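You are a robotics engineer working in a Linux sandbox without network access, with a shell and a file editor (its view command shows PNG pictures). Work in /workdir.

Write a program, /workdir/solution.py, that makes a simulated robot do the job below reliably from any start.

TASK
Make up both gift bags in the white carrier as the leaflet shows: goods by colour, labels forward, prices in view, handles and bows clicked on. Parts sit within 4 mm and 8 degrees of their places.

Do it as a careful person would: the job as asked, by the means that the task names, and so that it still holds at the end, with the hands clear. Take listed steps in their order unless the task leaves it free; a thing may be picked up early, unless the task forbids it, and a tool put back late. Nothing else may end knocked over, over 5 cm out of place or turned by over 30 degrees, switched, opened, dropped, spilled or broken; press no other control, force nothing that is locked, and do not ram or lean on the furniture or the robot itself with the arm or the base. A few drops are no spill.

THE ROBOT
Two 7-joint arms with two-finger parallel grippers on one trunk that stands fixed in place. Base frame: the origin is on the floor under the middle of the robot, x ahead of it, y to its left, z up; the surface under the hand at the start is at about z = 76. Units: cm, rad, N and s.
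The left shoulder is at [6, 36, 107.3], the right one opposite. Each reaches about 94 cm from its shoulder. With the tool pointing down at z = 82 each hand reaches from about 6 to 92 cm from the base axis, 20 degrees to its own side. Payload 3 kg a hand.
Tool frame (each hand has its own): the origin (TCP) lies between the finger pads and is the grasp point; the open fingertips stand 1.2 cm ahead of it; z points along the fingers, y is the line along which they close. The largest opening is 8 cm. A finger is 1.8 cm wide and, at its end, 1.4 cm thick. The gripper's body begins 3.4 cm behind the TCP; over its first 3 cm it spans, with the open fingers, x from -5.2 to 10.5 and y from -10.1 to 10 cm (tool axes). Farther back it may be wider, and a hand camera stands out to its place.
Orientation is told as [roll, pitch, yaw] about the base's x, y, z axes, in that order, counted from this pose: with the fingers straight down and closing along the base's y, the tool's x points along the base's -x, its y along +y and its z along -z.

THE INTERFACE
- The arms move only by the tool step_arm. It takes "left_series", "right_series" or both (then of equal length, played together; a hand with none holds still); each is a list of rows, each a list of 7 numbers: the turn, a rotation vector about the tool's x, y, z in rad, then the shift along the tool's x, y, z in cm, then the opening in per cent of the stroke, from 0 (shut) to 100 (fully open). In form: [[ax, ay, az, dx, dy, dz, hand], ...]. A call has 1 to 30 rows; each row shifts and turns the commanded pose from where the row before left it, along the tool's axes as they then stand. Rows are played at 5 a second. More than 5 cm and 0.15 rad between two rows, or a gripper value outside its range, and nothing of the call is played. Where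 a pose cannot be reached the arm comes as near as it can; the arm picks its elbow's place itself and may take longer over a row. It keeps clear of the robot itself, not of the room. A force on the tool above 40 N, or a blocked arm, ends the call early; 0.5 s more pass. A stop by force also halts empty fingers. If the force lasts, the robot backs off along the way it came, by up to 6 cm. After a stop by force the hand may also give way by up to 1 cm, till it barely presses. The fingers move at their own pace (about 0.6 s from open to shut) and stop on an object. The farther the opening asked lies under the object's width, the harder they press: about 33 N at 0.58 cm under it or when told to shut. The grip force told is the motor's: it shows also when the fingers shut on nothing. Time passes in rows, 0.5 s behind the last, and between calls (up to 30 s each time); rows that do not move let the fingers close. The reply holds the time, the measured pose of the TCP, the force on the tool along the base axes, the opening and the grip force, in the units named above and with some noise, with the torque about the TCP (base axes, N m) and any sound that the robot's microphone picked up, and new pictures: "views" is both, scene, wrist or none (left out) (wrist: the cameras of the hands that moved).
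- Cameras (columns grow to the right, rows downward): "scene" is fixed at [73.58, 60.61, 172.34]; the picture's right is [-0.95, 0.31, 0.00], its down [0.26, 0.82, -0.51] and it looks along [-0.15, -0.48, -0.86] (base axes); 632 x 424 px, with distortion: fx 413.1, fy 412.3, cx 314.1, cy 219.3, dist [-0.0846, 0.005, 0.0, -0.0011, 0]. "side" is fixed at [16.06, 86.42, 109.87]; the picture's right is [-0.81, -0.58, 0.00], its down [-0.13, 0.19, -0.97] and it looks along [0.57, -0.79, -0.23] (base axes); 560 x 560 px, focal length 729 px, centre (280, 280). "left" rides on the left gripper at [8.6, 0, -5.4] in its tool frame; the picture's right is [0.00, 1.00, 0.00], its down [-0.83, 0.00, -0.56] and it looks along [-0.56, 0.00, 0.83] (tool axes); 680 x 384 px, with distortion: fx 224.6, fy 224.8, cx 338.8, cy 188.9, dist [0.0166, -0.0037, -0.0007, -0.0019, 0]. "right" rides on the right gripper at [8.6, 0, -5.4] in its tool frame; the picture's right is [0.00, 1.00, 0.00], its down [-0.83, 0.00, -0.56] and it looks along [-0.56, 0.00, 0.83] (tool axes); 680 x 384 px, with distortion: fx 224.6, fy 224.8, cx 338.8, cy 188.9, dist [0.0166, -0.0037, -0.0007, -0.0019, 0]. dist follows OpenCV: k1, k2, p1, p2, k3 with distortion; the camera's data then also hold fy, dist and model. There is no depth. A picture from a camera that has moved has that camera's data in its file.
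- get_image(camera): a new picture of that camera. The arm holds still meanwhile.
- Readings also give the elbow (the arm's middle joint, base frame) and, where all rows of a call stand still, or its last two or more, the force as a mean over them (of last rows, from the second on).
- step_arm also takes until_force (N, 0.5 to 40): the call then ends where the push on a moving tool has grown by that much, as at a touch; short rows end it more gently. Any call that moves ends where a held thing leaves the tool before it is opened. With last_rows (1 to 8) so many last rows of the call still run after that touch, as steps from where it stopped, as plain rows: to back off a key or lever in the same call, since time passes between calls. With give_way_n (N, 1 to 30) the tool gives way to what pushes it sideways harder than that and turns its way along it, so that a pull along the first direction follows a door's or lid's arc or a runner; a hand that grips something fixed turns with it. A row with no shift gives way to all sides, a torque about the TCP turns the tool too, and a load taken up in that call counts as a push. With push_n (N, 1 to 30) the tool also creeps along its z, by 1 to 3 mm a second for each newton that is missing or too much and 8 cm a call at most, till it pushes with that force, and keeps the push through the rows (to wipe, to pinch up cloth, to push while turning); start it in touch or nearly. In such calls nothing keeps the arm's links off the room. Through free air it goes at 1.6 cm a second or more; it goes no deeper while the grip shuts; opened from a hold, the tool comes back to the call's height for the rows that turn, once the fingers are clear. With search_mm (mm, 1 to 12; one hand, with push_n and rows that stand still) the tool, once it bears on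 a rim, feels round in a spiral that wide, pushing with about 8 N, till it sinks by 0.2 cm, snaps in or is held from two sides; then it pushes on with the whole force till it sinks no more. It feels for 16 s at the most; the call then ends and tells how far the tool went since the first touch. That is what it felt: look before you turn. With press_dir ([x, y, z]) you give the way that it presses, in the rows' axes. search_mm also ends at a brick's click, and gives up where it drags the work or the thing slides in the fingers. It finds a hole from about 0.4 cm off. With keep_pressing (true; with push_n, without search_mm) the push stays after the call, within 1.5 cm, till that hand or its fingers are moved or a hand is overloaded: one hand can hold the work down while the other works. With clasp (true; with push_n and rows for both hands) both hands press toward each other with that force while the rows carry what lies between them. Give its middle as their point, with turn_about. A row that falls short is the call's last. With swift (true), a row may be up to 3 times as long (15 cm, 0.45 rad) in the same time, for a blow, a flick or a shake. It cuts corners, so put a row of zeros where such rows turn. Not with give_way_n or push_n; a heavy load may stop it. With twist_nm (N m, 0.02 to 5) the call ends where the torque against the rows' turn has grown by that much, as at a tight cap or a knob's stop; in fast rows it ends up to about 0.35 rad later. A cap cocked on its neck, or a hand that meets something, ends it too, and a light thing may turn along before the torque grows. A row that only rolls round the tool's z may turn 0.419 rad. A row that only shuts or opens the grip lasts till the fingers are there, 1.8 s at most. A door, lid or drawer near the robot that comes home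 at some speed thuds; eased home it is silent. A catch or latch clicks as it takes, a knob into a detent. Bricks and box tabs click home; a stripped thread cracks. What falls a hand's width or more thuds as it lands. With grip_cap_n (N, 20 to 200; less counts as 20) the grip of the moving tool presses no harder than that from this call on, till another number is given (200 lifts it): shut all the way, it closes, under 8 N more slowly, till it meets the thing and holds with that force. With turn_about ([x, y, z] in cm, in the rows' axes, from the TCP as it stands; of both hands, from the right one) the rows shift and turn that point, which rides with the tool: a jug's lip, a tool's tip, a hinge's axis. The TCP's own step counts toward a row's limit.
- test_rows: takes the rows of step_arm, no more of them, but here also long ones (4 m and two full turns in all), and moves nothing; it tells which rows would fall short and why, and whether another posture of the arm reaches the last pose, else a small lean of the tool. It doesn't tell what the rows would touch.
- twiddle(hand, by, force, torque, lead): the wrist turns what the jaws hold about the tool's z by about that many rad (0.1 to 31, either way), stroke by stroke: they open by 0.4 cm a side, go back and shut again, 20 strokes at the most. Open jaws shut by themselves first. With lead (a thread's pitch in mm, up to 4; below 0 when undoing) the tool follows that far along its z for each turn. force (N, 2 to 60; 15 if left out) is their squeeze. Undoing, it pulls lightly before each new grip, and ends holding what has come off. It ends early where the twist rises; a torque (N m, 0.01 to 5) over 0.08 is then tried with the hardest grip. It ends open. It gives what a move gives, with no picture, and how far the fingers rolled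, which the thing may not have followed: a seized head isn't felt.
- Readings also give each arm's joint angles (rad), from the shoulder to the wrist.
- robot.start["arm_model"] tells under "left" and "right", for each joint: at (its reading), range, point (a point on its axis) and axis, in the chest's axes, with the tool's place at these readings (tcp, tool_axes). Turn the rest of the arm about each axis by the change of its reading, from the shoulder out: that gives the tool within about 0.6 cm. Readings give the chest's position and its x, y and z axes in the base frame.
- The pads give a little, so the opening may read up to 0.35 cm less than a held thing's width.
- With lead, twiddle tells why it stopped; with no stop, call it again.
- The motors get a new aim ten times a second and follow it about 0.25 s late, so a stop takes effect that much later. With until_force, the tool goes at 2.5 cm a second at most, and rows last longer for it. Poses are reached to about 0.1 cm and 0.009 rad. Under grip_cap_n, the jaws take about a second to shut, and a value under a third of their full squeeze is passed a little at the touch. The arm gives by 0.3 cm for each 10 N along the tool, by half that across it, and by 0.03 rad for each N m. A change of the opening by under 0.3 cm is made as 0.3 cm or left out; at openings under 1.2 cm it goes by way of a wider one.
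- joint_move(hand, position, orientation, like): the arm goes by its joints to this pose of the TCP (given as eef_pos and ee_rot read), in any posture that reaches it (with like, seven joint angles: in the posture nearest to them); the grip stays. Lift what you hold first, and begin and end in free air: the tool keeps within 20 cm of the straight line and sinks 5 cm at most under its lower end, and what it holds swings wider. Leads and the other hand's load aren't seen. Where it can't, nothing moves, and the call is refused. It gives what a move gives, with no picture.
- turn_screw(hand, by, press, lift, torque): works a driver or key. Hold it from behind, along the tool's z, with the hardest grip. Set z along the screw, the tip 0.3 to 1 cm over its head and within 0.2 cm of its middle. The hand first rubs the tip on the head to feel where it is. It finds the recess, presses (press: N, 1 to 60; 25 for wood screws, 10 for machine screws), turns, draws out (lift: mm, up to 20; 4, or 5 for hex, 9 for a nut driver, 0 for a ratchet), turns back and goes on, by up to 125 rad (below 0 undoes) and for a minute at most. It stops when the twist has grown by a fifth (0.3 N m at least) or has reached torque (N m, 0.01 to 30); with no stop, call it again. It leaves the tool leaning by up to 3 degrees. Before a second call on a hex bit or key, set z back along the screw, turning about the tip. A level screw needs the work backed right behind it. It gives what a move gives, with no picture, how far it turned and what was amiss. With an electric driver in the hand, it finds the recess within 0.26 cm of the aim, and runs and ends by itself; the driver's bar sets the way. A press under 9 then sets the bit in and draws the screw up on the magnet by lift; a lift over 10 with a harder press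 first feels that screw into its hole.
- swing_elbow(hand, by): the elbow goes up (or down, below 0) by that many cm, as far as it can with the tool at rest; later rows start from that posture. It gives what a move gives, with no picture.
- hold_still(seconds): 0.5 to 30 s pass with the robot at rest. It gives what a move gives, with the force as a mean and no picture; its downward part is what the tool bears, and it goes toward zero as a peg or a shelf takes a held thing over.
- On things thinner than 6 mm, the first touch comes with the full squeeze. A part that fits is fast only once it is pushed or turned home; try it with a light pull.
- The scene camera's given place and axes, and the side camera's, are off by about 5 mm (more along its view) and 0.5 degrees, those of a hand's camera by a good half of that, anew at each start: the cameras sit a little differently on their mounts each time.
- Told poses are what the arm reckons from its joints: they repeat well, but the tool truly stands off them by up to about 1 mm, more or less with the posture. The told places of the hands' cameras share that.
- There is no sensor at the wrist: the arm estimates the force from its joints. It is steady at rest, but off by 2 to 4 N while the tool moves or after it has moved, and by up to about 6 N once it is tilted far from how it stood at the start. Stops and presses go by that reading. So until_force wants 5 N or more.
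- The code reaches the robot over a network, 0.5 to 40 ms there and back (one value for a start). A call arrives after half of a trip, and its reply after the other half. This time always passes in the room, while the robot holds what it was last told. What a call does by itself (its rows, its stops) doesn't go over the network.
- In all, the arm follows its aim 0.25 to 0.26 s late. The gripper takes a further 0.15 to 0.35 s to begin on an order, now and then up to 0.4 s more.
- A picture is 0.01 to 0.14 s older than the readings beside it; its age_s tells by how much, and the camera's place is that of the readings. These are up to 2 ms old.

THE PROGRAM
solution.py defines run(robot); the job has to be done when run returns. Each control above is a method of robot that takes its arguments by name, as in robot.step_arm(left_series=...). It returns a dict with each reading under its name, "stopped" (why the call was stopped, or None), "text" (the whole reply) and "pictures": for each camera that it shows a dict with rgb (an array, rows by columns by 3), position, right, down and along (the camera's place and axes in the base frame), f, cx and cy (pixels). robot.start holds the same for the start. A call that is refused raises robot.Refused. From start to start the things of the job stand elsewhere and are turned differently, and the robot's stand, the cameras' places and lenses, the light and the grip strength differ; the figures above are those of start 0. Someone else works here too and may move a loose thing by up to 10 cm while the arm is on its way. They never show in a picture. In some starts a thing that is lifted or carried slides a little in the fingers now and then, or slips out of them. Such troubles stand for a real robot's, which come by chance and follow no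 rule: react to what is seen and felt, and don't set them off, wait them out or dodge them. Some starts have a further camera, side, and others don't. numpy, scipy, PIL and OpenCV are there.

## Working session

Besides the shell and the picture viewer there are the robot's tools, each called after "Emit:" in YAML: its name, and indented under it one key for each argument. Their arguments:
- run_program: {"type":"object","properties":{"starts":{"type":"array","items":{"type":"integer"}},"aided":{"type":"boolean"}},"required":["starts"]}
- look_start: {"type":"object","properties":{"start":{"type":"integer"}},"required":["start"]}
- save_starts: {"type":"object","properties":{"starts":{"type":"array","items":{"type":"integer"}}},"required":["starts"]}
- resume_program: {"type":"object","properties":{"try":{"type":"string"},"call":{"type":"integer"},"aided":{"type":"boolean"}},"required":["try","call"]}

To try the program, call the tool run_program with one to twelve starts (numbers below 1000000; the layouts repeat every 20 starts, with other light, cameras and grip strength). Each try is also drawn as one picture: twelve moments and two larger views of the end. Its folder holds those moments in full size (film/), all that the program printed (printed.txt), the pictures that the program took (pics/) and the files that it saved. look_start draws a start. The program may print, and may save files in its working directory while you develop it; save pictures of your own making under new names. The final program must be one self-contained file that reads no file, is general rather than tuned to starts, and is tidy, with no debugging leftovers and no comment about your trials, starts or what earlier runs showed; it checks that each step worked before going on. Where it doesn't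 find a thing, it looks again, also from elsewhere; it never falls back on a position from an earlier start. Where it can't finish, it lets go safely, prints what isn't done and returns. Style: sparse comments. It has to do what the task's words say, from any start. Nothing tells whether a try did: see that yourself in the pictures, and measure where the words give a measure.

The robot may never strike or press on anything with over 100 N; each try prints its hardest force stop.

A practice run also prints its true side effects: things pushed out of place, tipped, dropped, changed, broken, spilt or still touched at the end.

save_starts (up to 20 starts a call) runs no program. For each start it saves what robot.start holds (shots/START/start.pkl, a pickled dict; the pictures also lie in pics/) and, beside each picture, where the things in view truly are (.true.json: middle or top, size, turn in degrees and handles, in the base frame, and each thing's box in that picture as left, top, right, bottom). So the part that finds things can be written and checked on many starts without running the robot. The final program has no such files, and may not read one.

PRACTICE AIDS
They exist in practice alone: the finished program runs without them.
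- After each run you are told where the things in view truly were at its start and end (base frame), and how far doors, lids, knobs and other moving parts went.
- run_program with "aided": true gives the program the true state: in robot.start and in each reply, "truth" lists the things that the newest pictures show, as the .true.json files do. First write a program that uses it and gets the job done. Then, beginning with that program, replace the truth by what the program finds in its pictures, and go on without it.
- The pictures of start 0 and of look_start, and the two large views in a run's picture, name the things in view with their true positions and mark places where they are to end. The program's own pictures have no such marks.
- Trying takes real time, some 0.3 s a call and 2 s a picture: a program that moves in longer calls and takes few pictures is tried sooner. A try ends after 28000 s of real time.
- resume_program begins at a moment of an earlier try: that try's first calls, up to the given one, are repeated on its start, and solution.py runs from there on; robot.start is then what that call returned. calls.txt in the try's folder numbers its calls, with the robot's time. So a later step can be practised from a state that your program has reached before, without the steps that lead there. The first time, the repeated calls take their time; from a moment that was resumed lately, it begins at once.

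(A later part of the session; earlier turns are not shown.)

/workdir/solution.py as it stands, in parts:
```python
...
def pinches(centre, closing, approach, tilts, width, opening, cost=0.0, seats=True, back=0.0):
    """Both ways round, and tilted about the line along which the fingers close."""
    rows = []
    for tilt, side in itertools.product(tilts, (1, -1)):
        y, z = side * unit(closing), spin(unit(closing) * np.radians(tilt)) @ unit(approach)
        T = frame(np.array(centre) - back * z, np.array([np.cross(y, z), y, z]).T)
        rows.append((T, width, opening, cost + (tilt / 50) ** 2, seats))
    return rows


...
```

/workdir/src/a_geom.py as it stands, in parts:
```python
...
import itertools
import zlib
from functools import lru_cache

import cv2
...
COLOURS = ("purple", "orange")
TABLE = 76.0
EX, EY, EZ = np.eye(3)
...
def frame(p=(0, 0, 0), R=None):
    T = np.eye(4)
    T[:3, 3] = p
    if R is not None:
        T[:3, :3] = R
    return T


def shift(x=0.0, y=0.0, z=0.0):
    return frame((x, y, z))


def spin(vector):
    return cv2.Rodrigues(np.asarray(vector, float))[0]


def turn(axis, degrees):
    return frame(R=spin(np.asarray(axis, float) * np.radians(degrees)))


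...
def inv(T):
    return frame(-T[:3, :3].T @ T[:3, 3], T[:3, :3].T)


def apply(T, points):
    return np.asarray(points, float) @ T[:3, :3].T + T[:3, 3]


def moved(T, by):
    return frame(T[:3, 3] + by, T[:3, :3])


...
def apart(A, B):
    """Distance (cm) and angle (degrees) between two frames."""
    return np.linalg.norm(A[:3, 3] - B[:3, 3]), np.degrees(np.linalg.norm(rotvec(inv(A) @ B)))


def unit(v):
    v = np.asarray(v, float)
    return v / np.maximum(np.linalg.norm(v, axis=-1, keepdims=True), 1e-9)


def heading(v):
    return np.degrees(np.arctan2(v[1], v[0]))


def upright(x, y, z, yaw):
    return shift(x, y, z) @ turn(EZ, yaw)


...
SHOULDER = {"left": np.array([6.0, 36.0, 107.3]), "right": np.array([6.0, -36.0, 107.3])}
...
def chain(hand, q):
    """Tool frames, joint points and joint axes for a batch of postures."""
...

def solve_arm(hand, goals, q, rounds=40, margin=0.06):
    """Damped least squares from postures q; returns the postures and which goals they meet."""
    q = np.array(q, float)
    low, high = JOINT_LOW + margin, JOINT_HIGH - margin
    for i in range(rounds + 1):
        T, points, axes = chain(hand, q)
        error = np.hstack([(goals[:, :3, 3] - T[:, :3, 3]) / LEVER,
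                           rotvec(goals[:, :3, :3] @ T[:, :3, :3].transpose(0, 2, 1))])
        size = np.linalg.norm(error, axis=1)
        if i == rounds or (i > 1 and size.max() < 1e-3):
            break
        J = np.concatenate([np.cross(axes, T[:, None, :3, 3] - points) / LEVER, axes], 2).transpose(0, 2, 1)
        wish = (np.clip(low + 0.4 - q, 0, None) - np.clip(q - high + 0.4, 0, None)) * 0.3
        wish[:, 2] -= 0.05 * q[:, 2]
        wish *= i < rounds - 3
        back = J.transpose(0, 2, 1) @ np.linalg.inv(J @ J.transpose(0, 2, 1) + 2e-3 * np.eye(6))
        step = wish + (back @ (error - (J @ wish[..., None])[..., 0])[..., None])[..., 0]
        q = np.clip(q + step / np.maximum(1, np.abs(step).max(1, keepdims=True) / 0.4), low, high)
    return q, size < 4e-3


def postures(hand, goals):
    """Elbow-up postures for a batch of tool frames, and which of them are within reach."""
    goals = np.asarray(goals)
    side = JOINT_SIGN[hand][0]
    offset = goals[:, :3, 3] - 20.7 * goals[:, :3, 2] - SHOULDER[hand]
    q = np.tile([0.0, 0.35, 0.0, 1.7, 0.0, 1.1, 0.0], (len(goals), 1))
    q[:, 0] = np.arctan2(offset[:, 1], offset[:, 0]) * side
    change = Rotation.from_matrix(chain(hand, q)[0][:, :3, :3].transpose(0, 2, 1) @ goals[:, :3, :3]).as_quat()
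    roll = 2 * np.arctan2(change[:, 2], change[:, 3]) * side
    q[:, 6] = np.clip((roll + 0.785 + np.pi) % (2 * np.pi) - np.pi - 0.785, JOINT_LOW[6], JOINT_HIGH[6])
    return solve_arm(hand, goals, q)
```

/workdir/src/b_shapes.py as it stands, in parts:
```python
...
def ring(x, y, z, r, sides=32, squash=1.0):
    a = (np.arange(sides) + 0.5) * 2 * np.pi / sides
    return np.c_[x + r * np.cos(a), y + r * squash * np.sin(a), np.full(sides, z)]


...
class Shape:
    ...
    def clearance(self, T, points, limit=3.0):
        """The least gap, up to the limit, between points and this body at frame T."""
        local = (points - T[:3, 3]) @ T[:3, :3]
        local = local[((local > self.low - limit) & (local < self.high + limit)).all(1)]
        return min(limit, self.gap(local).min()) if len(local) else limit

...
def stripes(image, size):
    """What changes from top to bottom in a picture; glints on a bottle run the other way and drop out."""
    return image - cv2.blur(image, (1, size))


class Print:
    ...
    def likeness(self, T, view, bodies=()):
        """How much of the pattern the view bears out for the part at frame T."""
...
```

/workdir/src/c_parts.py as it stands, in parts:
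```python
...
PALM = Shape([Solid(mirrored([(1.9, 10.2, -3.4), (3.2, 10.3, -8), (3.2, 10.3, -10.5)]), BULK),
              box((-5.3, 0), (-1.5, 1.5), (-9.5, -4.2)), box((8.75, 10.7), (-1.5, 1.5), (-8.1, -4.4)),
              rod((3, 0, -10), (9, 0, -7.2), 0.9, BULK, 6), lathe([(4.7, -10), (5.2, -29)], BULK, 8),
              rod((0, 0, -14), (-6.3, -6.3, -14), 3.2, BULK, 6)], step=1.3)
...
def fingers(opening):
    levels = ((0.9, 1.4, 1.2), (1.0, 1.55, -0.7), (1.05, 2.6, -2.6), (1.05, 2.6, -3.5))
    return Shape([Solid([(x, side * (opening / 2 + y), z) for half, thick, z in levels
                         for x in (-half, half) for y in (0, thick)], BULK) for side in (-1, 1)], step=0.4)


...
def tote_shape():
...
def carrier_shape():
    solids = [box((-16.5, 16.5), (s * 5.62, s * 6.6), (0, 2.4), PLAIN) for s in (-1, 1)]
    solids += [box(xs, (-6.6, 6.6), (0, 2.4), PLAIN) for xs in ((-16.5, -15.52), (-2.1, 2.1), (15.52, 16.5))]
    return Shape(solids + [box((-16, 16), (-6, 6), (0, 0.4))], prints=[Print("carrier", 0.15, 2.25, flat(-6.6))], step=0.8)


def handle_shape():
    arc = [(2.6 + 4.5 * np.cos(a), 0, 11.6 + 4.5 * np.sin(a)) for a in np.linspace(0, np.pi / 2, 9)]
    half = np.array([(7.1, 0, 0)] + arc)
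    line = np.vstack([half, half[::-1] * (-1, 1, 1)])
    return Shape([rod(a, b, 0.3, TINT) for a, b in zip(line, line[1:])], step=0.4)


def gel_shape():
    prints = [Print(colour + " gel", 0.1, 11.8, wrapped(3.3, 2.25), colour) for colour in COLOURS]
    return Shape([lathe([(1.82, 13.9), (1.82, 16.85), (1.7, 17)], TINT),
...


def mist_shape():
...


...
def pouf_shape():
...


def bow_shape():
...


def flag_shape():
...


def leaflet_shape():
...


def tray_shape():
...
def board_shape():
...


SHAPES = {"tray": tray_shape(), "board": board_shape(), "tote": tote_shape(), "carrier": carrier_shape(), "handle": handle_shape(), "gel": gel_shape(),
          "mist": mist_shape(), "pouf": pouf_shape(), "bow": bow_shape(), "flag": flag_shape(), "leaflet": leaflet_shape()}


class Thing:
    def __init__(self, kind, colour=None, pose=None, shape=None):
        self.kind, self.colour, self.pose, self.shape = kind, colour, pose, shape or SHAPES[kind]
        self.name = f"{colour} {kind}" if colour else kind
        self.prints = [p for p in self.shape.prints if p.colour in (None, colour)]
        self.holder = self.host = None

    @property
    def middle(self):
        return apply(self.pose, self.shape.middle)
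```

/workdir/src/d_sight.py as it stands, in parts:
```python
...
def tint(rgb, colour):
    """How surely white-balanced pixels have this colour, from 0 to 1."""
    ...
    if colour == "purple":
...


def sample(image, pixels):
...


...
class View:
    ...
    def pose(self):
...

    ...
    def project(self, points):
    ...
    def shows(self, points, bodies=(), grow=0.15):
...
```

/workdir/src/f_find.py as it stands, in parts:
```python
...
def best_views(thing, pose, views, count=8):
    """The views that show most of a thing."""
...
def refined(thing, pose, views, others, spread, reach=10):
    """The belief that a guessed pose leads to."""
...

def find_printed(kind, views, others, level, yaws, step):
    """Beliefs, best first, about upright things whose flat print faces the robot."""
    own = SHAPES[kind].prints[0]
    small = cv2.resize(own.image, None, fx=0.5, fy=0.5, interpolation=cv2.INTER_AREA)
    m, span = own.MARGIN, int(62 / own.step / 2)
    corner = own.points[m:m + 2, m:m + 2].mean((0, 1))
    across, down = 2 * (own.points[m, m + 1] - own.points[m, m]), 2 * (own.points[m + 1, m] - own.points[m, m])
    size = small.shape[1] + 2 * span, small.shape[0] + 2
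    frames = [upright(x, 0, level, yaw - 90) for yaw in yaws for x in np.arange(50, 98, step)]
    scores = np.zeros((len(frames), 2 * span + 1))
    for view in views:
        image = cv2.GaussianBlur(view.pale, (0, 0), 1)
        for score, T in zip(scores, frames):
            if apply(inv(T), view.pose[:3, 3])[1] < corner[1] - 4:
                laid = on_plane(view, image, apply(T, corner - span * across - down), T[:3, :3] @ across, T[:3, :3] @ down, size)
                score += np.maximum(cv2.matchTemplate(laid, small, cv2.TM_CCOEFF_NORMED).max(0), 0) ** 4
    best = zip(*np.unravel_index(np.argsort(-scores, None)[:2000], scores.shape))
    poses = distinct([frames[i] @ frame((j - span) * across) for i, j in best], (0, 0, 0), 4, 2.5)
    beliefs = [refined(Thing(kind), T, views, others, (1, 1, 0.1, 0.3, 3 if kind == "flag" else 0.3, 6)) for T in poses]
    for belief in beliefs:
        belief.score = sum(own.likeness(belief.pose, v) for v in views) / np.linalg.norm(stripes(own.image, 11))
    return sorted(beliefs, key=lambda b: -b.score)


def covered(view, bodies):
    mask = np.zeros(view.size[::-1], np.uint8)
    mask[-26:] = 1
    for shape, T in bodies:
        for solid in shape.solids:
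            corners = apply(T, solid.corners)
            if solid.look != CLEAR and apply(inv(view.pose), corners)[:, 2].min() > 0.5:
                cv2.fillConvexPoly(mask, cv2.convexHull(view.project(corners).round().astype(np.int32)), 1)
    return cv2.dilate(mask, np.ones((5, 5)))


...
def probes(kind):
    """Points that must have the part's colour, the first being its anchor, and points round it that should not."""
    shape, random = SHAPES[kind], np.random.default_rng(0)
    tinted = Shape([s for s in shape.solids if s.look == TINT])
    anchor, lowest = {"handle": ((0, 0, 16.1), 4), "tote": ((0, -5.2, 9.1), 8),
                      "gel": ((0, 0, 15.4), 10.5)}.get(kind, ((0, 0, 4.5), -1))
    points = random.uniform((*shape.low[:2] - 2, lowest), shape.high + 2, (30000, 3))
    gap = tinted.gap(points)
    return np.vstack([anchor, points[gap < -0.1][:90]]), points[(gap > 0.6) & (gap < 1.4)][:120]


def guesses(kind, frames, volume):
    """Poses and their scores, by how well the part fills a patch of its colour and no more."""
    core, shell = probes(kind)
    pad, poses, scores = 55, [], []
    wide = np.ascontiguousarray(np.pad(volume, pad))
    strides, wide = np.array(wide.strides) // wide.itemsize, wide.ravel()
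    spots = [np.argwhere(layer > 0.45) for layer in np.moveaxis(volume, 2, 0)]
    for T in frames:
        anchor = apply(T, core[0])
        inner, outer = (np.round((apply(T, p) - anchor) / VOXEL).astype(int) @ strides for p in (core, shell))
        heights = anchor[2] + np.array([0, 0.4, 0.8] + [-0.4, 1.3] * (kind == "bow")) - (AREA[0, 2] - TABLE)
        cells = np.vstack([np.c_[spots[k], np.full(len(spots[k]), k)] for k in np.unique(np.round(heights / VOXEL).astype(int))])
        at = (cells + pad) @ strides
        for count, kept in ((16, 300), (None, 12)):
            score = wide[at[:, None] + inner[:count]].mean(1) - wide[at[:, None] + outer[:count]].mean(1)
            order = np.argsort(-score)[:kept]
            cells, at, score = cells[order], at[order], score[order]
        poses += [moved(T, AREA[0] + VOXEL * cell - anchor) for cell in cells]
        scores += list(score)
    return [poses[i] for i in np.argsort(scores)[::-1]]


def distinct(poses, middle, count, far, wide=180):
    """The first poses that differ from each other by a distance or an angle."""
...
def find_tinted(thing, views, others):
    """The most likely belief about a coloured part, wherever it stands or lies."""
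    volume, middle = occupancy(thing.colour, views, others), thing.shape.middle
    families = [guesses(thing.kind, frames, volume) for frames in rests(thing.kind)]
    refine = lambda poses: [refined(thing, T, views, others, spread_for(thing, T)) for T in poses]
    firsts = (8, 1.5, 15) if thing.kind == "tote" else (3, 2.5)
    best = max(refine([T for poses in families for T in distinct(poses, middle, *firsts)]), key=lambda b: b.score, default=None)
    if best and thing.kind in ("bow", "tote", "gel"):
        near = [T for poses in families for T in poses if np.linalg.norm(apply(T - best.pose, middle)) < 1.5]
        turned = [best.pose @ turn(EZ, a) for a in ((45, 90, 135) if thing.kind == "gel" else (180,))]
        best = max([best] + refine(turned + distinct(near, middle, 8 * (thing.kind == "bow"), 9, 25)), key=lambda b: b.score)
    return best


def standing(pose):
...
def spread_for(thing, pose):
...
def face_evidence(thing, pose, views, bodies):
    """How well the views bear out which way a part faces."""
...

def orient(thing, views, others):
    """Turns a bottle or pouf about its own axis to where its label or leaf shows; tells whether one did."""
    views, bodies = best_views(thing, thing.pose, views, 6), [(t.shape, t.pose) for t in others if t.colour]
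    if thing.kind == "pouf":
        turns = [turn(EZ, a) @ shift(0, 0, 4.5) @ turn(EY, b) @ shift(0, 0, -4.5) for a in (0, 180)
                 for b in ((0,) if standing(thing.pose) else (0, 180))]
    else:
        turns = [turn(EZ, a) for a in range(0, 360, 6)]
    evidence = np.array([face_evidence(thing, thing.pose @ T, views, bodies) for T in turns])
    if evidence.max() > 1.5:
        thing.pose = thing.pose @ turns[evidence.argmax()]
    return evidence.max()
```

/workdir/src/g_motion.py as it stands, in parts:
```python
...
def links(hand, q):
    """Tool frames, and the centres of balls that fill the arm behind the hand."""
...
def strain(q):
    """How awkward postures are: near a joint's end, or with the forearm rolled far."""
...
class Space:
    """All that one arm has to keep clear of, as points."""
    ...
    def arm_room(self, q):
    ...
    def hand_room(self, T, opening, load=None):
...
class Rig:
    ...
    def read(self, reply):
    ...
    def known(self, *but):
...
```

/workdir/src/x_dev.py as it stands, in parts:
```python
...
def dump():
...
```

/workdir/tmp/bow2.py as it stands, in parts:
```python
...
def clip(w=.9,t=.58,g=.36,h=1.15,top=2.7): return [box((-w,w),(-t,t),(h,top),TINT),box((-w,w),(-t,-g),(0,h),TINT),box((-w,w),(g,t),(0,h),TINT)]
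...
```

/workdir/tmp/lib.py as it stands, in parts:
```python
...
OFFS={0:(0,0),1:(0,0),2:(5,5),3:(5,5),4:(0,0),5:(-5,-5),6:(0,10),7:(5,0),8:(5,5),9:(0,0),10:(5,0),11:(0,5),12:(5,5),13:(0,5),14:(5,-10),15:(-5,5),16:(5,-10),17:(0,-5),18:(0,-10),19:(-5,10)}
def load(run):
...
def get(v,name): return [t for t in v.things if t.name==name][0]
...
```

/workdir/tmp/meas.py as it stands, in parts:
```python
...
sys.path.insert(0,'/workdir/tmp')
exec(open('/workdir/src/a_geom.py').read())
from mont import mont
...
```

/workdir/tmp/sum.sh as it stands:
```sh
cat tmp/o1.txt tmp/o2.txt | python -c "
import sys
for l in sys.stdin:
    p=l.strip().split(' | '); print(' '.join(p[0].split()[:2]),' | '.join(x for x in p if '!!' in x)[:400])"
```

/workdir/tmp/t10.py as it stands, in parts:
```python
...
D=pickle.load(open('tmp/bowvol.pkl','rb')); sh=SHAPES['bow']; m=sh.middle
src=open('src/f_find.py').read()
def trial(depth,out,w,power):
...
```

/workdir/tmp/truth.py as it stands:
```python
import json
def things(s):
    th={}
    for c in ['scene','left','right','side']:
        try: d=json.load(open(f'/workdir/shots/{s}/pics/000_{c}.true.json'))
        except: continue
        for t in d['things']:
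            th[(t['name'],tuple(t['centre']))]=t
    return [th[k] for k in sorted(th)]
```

```bash
cd /workdir && python - <<'E'
s=open('src/f_find.py').read()
s=s.replace('points[gap < -0.1][:90]]), points[(gap > 0.6) & (gap < 1.4)][:120]','points[(gap > -0.4) & (gap < -0.05)][:120]]), points[(gap > 0.4) & (gap < 1)][:120]')
s=s.replace('np.pad(volume, pad))','np.pad(volume ** 2, pad))').replace('.mean(1) - wide[at','.mean(1) - 0.5 * wide[at')
s=s.replace('''    if best and thing.kind in ("bow", "tote", "gel"):
        near = [T for poses in families for T in poses if np.linalg.norm(apply(T - best.pose, middle)) < 1.5]
        turned = [best.pose @ turn(EZ, a) for a in ((45, 90, 135) if thing.kind == "gel" else (180,))]
        best = max([best] + refine(turned + distinct(near, middle, 8 * (thing.kind == "bow"), 9, 25)), key=lambda b: b.score)
    return best
''','''    if best and thing.kind == "bow":
        near = [[T for T in poses if np.linalg.norm(apply(T - best.pose, middle)) < 2] for poses in families]
        best = max([best] + refine(distinct(near[0], middle, 2, 9, 25) + distinct(near[1], middle, 12, 9, 25)), key=lambda b: b.score)
    for angle in {"bow": (180, 180), "tote": (180,), "gel": (90, 45, -45)}.get(thing.kind, ()) if best else ():
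        best = max([best] + refine([best.pose @ turn(EZ, angle)]), key=lambda b: b.score)
    return best
''')
s=s.replace('''def find_printed(kind, views, others, level, yaws, step):
    """Beliefs, best first, about upright things whose flat print faces the robot."""
    own = SHAPES[kind].prints[0]
''','''def find_printed(thing, views, others):
    """The most likely belief about an upright thing whose flat print faces the robot."""
    level, yaws, step = {"leaflet": (TABLE, range(-18, 19, 6), 1.5), "carrier": (TABLE, range(-19, 20, 2), 0.5),
                         "flag": (TABLE + 0.8, range(-24, 25, 12), 0.5)}[thing.kind]
    own = thing.prints[0]
''')
a=s.index('    poses = distinct([frames[i] @'); b=s.index('def covered')
s=s[:a]+'''    poses = [frames[i] @ frame((j - span) * across) for i, j in best]
    poses = [T for T in poses if all(apart(T, t.pose)[0] > 2.5 for t in others if t.kind == thing.kind)]
    spread = (1, 1, 0.1, 0.3, 3 if thing.kind == "flag" else 0.3, 6)
    beliefs = [refined(thing, T, views, others, spread) for T in distinct(poses, (0, 0, 0), 3, 2.5)]
    for belief in beliefs:
        belief.score = sum(own.likeness(belief.pose, v) for v in views) / np.linalg.norm(stripes(own.image, 11))
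    return max(beliefs, key=lambda b: b.score, default=None)


'''+s[b:]
a=s.index('def orient(')
s=s[:a]+'''def orient(thing, views, others):
    """Turns a bottle or pouf about its own axis to where its label or leaf shows, if it does."""
    views, bodies = best_views(thing, thing.pose, views, 6), [(t.shape, t.pose) for t in others if t.colour]
    if thing.kind == "pouf":
        turns = [turn(EZ, a) @ shift(0, 0, 4.5) @ turn(EY, b) @ shift(0, 0, -4.5) for a in (0, 180)
                 for b in ((0,) if standing(thing.pose) else (0, 180))]
    else:
        turns = [turn(EZ, a) for a in range(0, 360, 6)]
    evidence = np.array([face_evidence(thing, thing.pose @ T, views, bodies) for T in turns])
    thing.faced = evidence.max() > 2
    if thing.faced:
        thing.put(thing.pose @ turns[evidence.argmax()])


SURE = {"leaflet": 0.8, "carrier": 0.6, "flag": 0.4, "tote": 0.35, "gel": 0.33, "mist": 0.33, "pouf": 0.62, "handle": 0.4, "bow": 0.53}


def find(thing, views, others):
    """Searches the whole table for a thing; tells whether it was found."""
    belief = (find_tinted if thing.colour else find_printed)(thing, views, others)
    if belief is None or belief.score < SURE[thing.kind]:
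        return False
    thing.put(belief.pose)
    if thing.kind in ("gel", "mist", "pouf"):
        orient(thing, views, others)
        thing.put(refined(thing, thing.pose, views, others, spread_for(thing, thing.pose), 6).pose)
    if standing(thing.pose) and thing.pose[0, 1] * {"handle": 1, "mist": -(not thing.faced)}.get(thing.kind, 0) < 0:
        thing.put(thing.pose @ turn(EZ, 180))
    return True


def find_stand(kind, held, slots, views, others):
    """The board that things stand in, from where they are and where its slots lie."""
    stand = Thing(kind)
    poses = [upright(*t.pose[:2, 3], TABLE, heading(t.pose[:3, 0])) @ inv(slot) for t in held for slot in slots]
    best = max((refined(stand, T, views, others, (1, 1, 0.1, 0.3, 0.3, 4), 12) for T in poses), key=lambda b: b.score, default=None)
    stand.pose = best.pose if best and best.score > 0.5 else None
    return stand


def colours_shown(leaflet, views):
    """The colours of the left and the right bag in the leaflet's first panel."""
    patch = [[(u + du, 0, 20 + dv) for du in (-1, 0, 1) for dv in (-1, 0, 1)] for u in (-16.5, -10.7)]
    points = apply(leaflet.pose @ turn(EX, -14), patch).reshape(-1, 3)
    lead = 0
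    for view in views:
        rgb = sample(view.rgb, view.project(points)[None])[0]
        lead += ((tint(rgb, COLOURS[0]) - tint(rgb, COLOURS[1])) * view.shows(points)) @ np.repeat((1, -1), 9)
    return COLOURS if lead >= 0 else COLOURS[::-1]
'''
open('src/f_find.py','w').write(s)
s=open('src/c_parts.py').read()
a=s.index('class Thing')
s=s[:a]+'''class Thing:
    """A thing on the table, in a hand (its holder) or in another thing (its host)."""

    def __init__(self, kind, colour=None, pose=None, shape=None):
        self.kind, self.colour, self.pose, self.shape = kind, colour, pose, shape or SHAPES[kind]
        self.name = f"{colour} {kind}" if colour else kind
        self.prints = [p for p in self.shape.prints if p.colour in (None, colour)]
        self.holder, self.host, self.guests, self.faced = None, None, [], True

    @property
    def middle(self):
        return apply(self.pose, self.shape.middle)

    def put(self, pose):
        for guest in self.guests:
            guest.put(pose @ inv(self.pose) @ guest.pose)
        self.pose = pose
        if self.holder:
            self.holder.grip = inv(self.holder.pose) @ pose

    def lodge(self, host):
        if self.host:
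            self.host.guests.remove(self)
        self.host = host
        if host:
            host.guests.append(self)
'''
s=s.replace('''SHAPES = {"tray": tray_shape(), "board": board_shape(), "tote": tote_shape(), "carrier": carrier_shape(), "handle": handle_shape(), "gel": gel_shape(),
          "mist": mist_shape(), "pouf": pouf_shape(), "bow": bow_shape(), "flag": flag_shape(), "leaflet": leaflet_shape()}''','''SHAPES = {"tray": tray_shape(), "board": board_shape(), "leaflet": leaflet_shape(), "carrier": carrier_shape(),
          "tote": tote_shape(), "flag": flag_shape(), "pouf": pouf_shape(), "gel": gel_shape(), "mist": mist_shape(),
          "handle": handle_shape(), "bow": bow_shape()}
FLAG_SLOTS, HANDLE_SLOTS = [shift(9.5, y, 0) for y in (5.2, 10.7)], [shift(0, y, 0) for y in (7, 12.5)]''')
open('src/c_parts.py','w').write(s)
E
cat > tmp/det.py <<'E'
exec(open('tmp/lib.py').read())
RUN={int(r.split('start')[1])%20:r for r in glob.glob('runs/00[789]*')}
_ft,_fp=find_tinted,find_printed; LAST=[0]
def find_tinted(*a): b=_ft(*a); LAST[0]=b.score if b else -1; return b
def find_printed(*a): b=_fp(*a); LAST[0]=b.score if b else -1; return b
def one(s):
    V=load(RUN[s])[:16]; T=[Thing(*t) for t in pickle.load(open(f'tmp/true{s}.pkl','rb'))]; txt=[]; known=[]; t00=time.time()
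    for th in [Thing(k) for k in ('leaflet','carrier','flag','flag')]+[Thing(k,c) for k in ('tote','gel','pouf','mist','handle','bow') for c in COLOURS]:
        if not find(th,V,known): txt.append('!!%s missing s%.2f'%(th.name,LAST[0])); continue
        known.append(th); c=[t for t in T if t.name==th.name] or [Thing('leaflet',None,upright(83.4+OFFS[s][0],20+OFFS[s][1],76,-90))]
        t=min(c,key=lambda t:np.linalg.norm(t.middle-th.middle)); d=np.linalg.norm(t.middle-th.middle); a=apart(t.pose,th.pose)[1]
        txt.append('%s%s %.2f/%.0f s%.2f%s'%('!!' if d>.4 or a>6 and th.faced else '',th.name[:1]+'.'+th.kind[:4],d,a,LAST[0],'' if th.faced else ' unfaced'))
    for k,h,sl in (('tray','flag',FLAG_SLOTS),('board','handle',HANDLE_SLOTS)):
        st=find_stand(k,[t for t in known if t.kind==h],sl,V,known)
        if st.pose is None: txt.append('!!'+k)
        else: known.append(st)
    if colours_shown(known[0],V)!=COLOURS: txt.append('!!colours')
    pickle.dump([(t.kind,t.colour,t.pose,t.faced) for t in known],open(f'tmp/det{s}.pkl','wb'))
    print(s,'%.0fs'%(time.time()-t00),'|',' | '.join(txt),flush=True)
for r in sys.argv[1:]: one(int(r))
E
export OMP_NUM_THREADS=1 OPENBLAS_NUM_THREADS=1; (nohup python tmp/det.py 0 1 2 3 4 5 6 7 8 9 > tmp/o1.txt 2>&1 &) ; (nohup python tmp/det.py 10 11 12 13 14 15 16 17 18 19 > tmp/o2.txt 2>&1 &); sleep 75; cat tmp/o1.txt tmp/o2.txt
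```

```text
0 47s | l.leaf 0.05/0 s4.18 | c.carr 0.13/0 s2.27 | f.flag 0.20/1 s1.54 | f.flag 0.28/2 s1.35 | p.tote 0.14/0 s0.58 | o.tote 0.14/1 s0.56 | p.gel 0.13/3 s0.41 | o.gel 0.17/1 s0.48 | p.pouf 0.04/1 s0.91 | o.pouf 0.15/1 s0.89 | p.mist 0.22/85 s0.67 unfaced | o.mist 0.15/0 s0.45 | p.hand 0.05/0 s0.67 | o.hand 0.09/1 s0.56 | p.bow 0.09/3 s0.63 | o.bow 0.03/1 s0.59
10 49s | l.leaf 0.12/0 s4.00 | c.carr 0.08/0 s3.42 | f.flag 0.18/1 s2.41 | f.flag 0.16/2 s1.76 | p.tote 0.11/0 s0.56 | o.tote 0.05/0 s0.60 | p.gel 0.08/0 s0.52 | o.gel 0.10/4 s0.62 | p.pouf 0.11/0 s0.91 | o.pouf 0.11/2 s0.95 | p.mist 0.11/0 s0.61 | o.mist 0.14/0 s0.64 | p.hand 0.06/0 s0.65 | o.hand 0.12/0 s0.62 | p.bow 0.05/0 s0.64 | !!o.bow 0.41/41 s0.54
```

```bash
cd /workdir && cat > src/h_plan.py <<'E'


# ---------------------------------------------------------------- ways to hold each part

# The tool's frame in the part's, the width held, the opening to come with, a cost, and whether it serves to seat the part.
Grasp = namedtuple("Grasp", "frame width opening cost seats")
STANDOFF = 6.0


def pinches(centre, closing, approach, tilts, width, opening, cost=0.0, seats=True, back=0.0):
    """Both ways round, and tilted about the line along which the fingers close."""
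    found = []
    for tilt, side in itertools.product(tilts, (1, -1)):
        y, z = side * unit(closing), spin(unit(closing) * np.radians(tilt)) @ unit(approach)
        T = frame(np.array(centre) - back * z, np.array([np.cross(y, z), y, z]).T)
        found.append(Grasp(T, width, opening, cost + (tilt / 50) ** 2, seats))
    return found


def fan(limit, step=15):
    return np.arange(-limit, limit + 1, step)


def bottle_pinches(height, width, girth, angles):
    found = []
    for a in range(0, 180, 15):
        found += pinches((0, 0, height), turn(EZ, a)[:3, 0], -EZ, fan(60), width, width + 2.2)
    for a in angles:
        across, toward = turn(EZ, a)[:3, :2].T
        for z in (8, 11):
            found += pinches((0, 0, z), across, toward - 0.27 * EZ, fan(15), girth, min(8, girth + 1.6), 1, False, 0.5)
    return found


@lru_cache(None)
def grasps(kind):
    found = []
    if kind == "tote":
        for s in (-1, 1):
            for y in (-2.2, 2.2):
                found += pinches((s * 6.3, y, 8.6), EX, -EZ, fan(45), 0.3, 2.2, 0.2)
            found += pinches((0, s * 5.2, 8.6), EY, -EZ, fan(45), 0.3, 2.2)
    elif kind == "flag":
        found += pinches((0, 0, 8), EX, -EZ, fan(60), 4.2, 6.0, back=0.2)
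        found += pinches((0, 0, 8), EY, -EZ, fan(90), 0.2, 2.0, back=0.5)
        found += pinches((0, 0, 3.8), EY, EZ, (-90, -60, 60, 90), 0.2, 2.0, seats=False)
    elif kind == "pouf":
        found += pinches((0, 0, 6.9), EY, -EZ, fan(45), 3.4, 5.2, back=0.9)
    elif kind == "gel":
        found += bottle_pinches(15.4, 3.6, 6.6, (0, 180))
    elif kind == "mist":
        found += bottle_pinches(17.5, 3.1, 4.5, range(0, 360, 15))
    elif kind == "handle":
        for a in fan(45):
            R = turn(EX, a)[:3, :3]
            found += pinches((0, 0, 16.1), R @ EY, R @ -EZ, fan(45), 0.6, 2.4, (a / 50) ** 2)
        for s in (-1, 1):
            for a in fan(45):
                R = turn(EZ, a)[:3, :3]
                found += pinches((s * 7.1, 0, 9), R @ EY, R @ (-s * EX), fan(30), 0.6, 2.4, 0.5 + (a / 50) ** 2, False)
            found += pinches((s * 5.78, 0, 14.78), EY, (-s, 0, -1), fan(45), 0.6, 2.4, 0.2, False)
    elif kind == "bow":
        found += pinches((0, 0, 4.6), EY, -EZ, fan(75), 3.3, 5.4, back=0.9)
        for s in (-1, 1):
            found += pinches((s * 2.2, 0, 4), EY, -s * EX, fan(30), 3.0, 5.4, 0.5, False, 0.3)
            for back in (0, 0.5, 1.0):
                found += pinches((0, 0, 0.15), EX, (0, s, 0.58), fan(45), 1.8, 3.2, 0.3 + back, False, back)
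    skin = SHAPES[kind].skin
    return [g for g in found if fingers(g.opening).clearance(g.frame, skin) > 0.1 and PALM.clearance(g.frame, skin) > 0.15]


def holds(options, pose, rise, space, slack=0.0):
    """For each grasp, the cost to one arm of holding the part at this pose and lifting it; infinite if it can't."""
    hand, cost = space.arm.name, np.full(len(options), np.inf)
    tools = pose @ np.array([g.frame for g in options]).reshape(-1, 4, 4)
    index = np.nonzero((np.linalg.norm(tools[:, :3, 3] - 20.7 * tools[:, :3, 2] - SHOULDER[hand], axis=1) < 81)
                       & (tools[:, 2, 2] < 0.3))[0]
    if not len(index):
        return cost
    tools, margin = tools[index], 0.08 - 0.06 * slack
    q, ok = postures(hand, tools, margin)
    worst, room = strain(q), space.arm_room(q)
    for others in (shift(0, 0, rise) @ tools, tools @ shift(0, 0, -STANDOFF)):
        p, also = solve_arm(hand, others, q, 12, margin)
        ok, worst, room = ok & also, np.maximum(worst, strain(p)), np.minimum(room, space.arm_room(p))
    for i, T, awkward in zip(*(column[ok & (room > 0.5 - slack)] for column in (index, tools, worst))):
        tips = min(space.room(T @ shift(0, 0, -d), fingers(options[i].opening)) for d in (0, 2, 4)) + 0.3 * slack
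        palm = tips > 0.12 and min(space.room(U, PALM) for U in (T, T @ shift(0, 0, -3), T @ shift(0, 0, -STANDOFF),
                                                                 moved(T, (0, 0, rise / 2)), moved(T, (0, 0, rise))))
        if tips > 0.12 and palm > 0.5 - 0.4 * slack:
            cost[i] = options[i].cost + awkward + 0.15 / tips + 0.8 / max(palm, 0.5)
    return cost


def passable(given, taken):
    """Whether one hand can come to a grasp, and the other leave its own, without the two touching."""
    if given.frame[:3, 2] @ taken.frame[:3, 2] > 0.3 or apart(given.frame, taken.frame)[0] < 2:
        return False
    for fixed, moving in ((given, taken), (taken, given)):
        tips, palm = (apply(fixed.frame, s.skin) for s in (fingers(round(fixed.width, 1)), PALM))
        for T in (moving.frame, moving.frame @ shift(0, 0, -2), moving.frame @ shift(0, 0, -STANDOFF)):
            if PALM.clearance(T, np.vstack([tips, palm])) < 1 or fingers(moving.opening).clearance(T, palm) < 1 or \
                    min(fingers(round(w, 1)).clearance(T, tips) for w in (moving.opening, moving.width)) < 0.45:
                return False
    return True


# ---------------------------------------------------------------- planning a part's way to its seat

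# Where each part sits in its host; how high it is lifted from the table, and how high above its seat it is lined up.
SEAT = {"flag": shift(4.42, -4.4, 4), "pouf": shift(-1.9, -2.6, 3.5), "gel": shift(-2.62, 2.6, 0.3),
        "mist": shift(3.66, 2.6, 0.3), "handle": shift(0, 0, 5.6), "bow": shift(0, 0, 15.2)}
POCKETS = shift(-8.8, 0, 0.4), shift(8.8, 0, 0.4)
LIFT = {"tote": 3, "flag": 3, "pouf": 3.5, "gel": 2.5, "mist": 2.5, "handle": 5.5, "bow": 3}
HOVER = {"tote": 3.2, "flag": 6.6, "pouf": 7.2, "gel": 10.4, "mist": 10.4, "handle": 4.8, "bow": 2.6}

# What to do next with a part held so: "seat" it, "rest" it at a pose, or "pass" it at a pose to the other hand's grasp.
Step = namedtuple("Step", "cost arm grasp action pose taken", defaults=(None, None))


def lift_of(part):
    return (HOVER if part.host else LIFT)[part.kind]


class Plan:
    """The cheapest way to bring a part to its goal: directly, by way of the table, or from hand to hand."""

    def __init__(self, rig, part, goal, shunned=()):
        self.rig, self.part, self.options = rig, part, list(grasps(part.kind))
        self.spaces = [rig.space(arm, part, alone=True) for arm in rig.arms]
        if part.holder:
            self.options.append(part.holder.grasp._replace(frame=inv(part.holder.grip)))
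        every = np.ones((2, len(self.options)), bool)
        if part.holder:
            every[1 - rig.arms.index(part.holder), -1] = False
            self.now = np.where(every & (np.arange(every.shape[1]) == every.shape[1] - 1), 0, np.inf)
        else:
            self.now = self.holds(part.pose, lift_of(part), every & [g.seats or part.kind in ("bow", "handle", "flag")
                                                                     or not standing(part.pose) for g in self.options])
            for arm, grasp in shunned:
                self.now[rig.arms.index(arm)] += [2 * (g is grasp) for g in self.options]
        self.last = self.holds(goal, HOVER[part.kind], every & [g.seats for g in self.options])

    def holds(self, pose, rise, wanted):
        cost, count = np.full(wanted.shape, np.inf), len(grasps(self.part.kind))
        for row, space, wish in zip(cost, self.spaces, wanted):
            for slack, index in enumerate((np.nonzero(wish[:count])[0], count + np.nonzero(wish[count:])[0])):
                row[index] = holds([self.options[i] for i in index], pose, rise, space, slack)
        return cost

    def step(self, costs, extra, *action):
        k, i = np.unravel_index(costs.argmin(), costs.shape)
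        return Step(costs[k, i] + extra, self.rig.arms[k], self.options[i], *action)

    def best(self):
        step = self.step(self.now + self.last, 0, "seat")
        if self.part.holder:
            self.last[:, -1] = np.inf
        if step.cost > (np.inf if self.part.holder else 6) or np.isinf(step.cost):
            ways = self.rests() if self.part.kind in ("tote", "gel", "mist", "pouf") else self.passes()
            step = min([step, *ways], key=lambda s: s.cost)
        return step if np.isfinite(step.cost) else None

    def rests(self):
        wanted = np.isfinite(self.now) | np.isfinite(self.last)
        for place in free_places(self.rig, self.part, self.spaces[0]) if np.isfinite(self.now).any() else ():
            steps = []
            for pose in (upright(*place, yaw) for yaw in range(-180, 180, 45)):
                if self.spaces[0].room(moved(pose, (0, 0, 2)), self.part.shape) > 1.5:
                    there = self.holds(pose, LIFT[self.part.kind], wanted)
                    steps.append(self.step(self.now + there, 3 + (there + self.last).min(), "rest", pose))
            yield from steps
            if any(s.cost < 10 for s in steps):
                return

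    def passes(self):
        options, count, ways = self.options, len(grasps(self.part.kind)), []
        fits = lru_cache(None)(lambda i, j: passable(options[i], options[j]))
        first, last = ([[i for i in np.argsort(row)[:14] if np.isfinite(row[i])] for row in costs] for costs in (self.now, self.last))
        for k in (0, 1):
            ways += [(self.now[k, i] + self.last[1 - k, j] + 3, k, i, j) for i in first[k] for j in last[1 - k]]
            ways += [(self.now[k, i] + self.last[k, j] + options[m].cost + 7, k, i, m, j)
                     for i in first[k] for j in last[k] for m in range(count)]
        meet = lru_cache(None)(lambda k, i, j: self.meeting(k, options[i], options[j]))
        for cost, k, *chain in sorted(ways):
            pairs = list(zip(chain, chain[1:]))
            if all(fits(*pair) for pair in pairs) and all(meet((k + n) % 2, *pair) is not None for n, pair in enumerate(pairs)):
                yield Step(cost, self.rig.arms[k], options[chain[0]], "pass", meet(k, *pairs[0]), options[chain[1]])
                return
            if meet.cache_info().currsize > 25:
                return

    def meeting(self, k, given, taken):
        """A pose of the part in free air at which both arms hold it with ease."""
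        turns = Rotation.random(500, random_state=1).as_matrix()
        ways = turns @ np.array([given.frame[:3, 2], taken.frame[:3, 2]])[::1 - 2 * k].T
        turns = turns[np.argsort(ways[:, 1, 0] - ways[:, 1, 1] + 0.6 * ways[:, 2].sum(1) - 0.6 * ways[:, 0].sum(1))[:90]]
        middle = (given.frame[:3, 3] + taken.frame[:3, 3]) / 2
        for place in ((58, 0, 103), (52, 0, 108)):
            poses = np.array([frame(place - R @ middle, R) for R in turns])
            cost, balls = np.zeros(len(poses)), []
            sides = ((self.spaces[k], given), (self.spaces[1 - k], taken))
            for space, grasp in sides:
                q, ok = postures(space.arm.name, poses @ grasp.frame)
                away, also = solve_arm(space.arm.name, poses @ grasp.frame @ shift(0, 0, -STANDOFF), q, 12)
                cost += np.where(ok & also & (space.arm_room(q) > 2), np.maximum(strain(q), strain(away)), np.inf)
                balls.append(links(space.arm.name, q)[1])
            cost[np.linalg.norm(balls[0][:, :, None] - balls[1][:, None], axis=3).min((1, 2)) < 2 * Space.BALL + 6] = np.inf
            for i in np.argsort(cost)[:np.isfinite(cost).sum()]:
                if all(space.hand_room(poses[i] @ grasp.frame @ shift(0, 0, -d), grasp.opening) > 2
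                       for space, grasp in sides for d in (0, STANDOFF)) and self.spaces[0].room(poses[i], self.part.shape) > 2:
                    return poses[i]
        return None


def free_places(rig, part, space):
    """Places of bare tablecloth with room for a part to stand, the handiest first."""
    places = np.array([(x, y, TABLE) for x in np.arange(50, 80, 2.0) for y in np.arange(-30, 31, 2.0)])
    size = np.abs(part.shape.corners[:, :2]).max()
    rims = (places[:, None] + ring(0, 0, 0, size + 1.5, 8)).reshape(-1, 3)
    bare, seen = np.zeros(len(rims)), np.zeros(len(rims))
    for view in rig.overview:
        shown = view.shows(rims) & (unit(view.pose[:3, 3] - rims)[:, 2] > 0.9)
        bare, seen = bare + shown * (sample(view.pale, view.project(rims)[None])[0] > 0.6), seen + shown
    room = space.tree.query(places + (0, 0, 1))[0] - size
    cost = np.abs(places[:, 1]) / 10 + np.abs(places[:, 0] - 62) / 10 + 3 / np.clip(room, 0.1, 6)
    cost[(bare <= 0.6 * seen).reshape(len(places), -1).any(1) | (room < 1)] = np.inf
    order = np.argsort(cost)[:np.isfinite(cost).sum()]
    return [T[:3, 3] for T in distinct([frame(p) for p in places[order]], (0, 0, 0), 4, 7)]
E
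python - <<'E'
import re
s=open('/workdir/src/a_geom.py').read()
s=s.replace('import zlib\n','import zlib\nfrom collections import namedtuple\n').replace('def postures(hand, goals):','def postures(hand, goals, margin=0.02):').replace('    return solve_arm(hand, goals, q)\n','    return solve_arm(hand, goals, q, 40, margin)\n').replace('rounds=40, margin=0.06','rounds, margin=0.02')
open('/workdir/src/a_geom.py','w').write(s)
E
sleep 240; cd /workdir; bash tmp/sum.sh
```

```text
0 47s 
1 46s 
2 42s 
3 44s 
4 44s 
5 44s !!purple gel missing s0.30 | !!orange bow missing s0.51
10 49s !!o.bow 0.41/41 s0.54
11 46s !!p.gel 44.78/91 s0.50 unfaced | !!p.mist 35.69/175 s0.35 unfaced | !!purple bow missing s0.31 | !!orange bow missing s0.46
12 44s !!o.bow 0.19/10 s0.58
13 45s 
14 45s 
15 44s 
```

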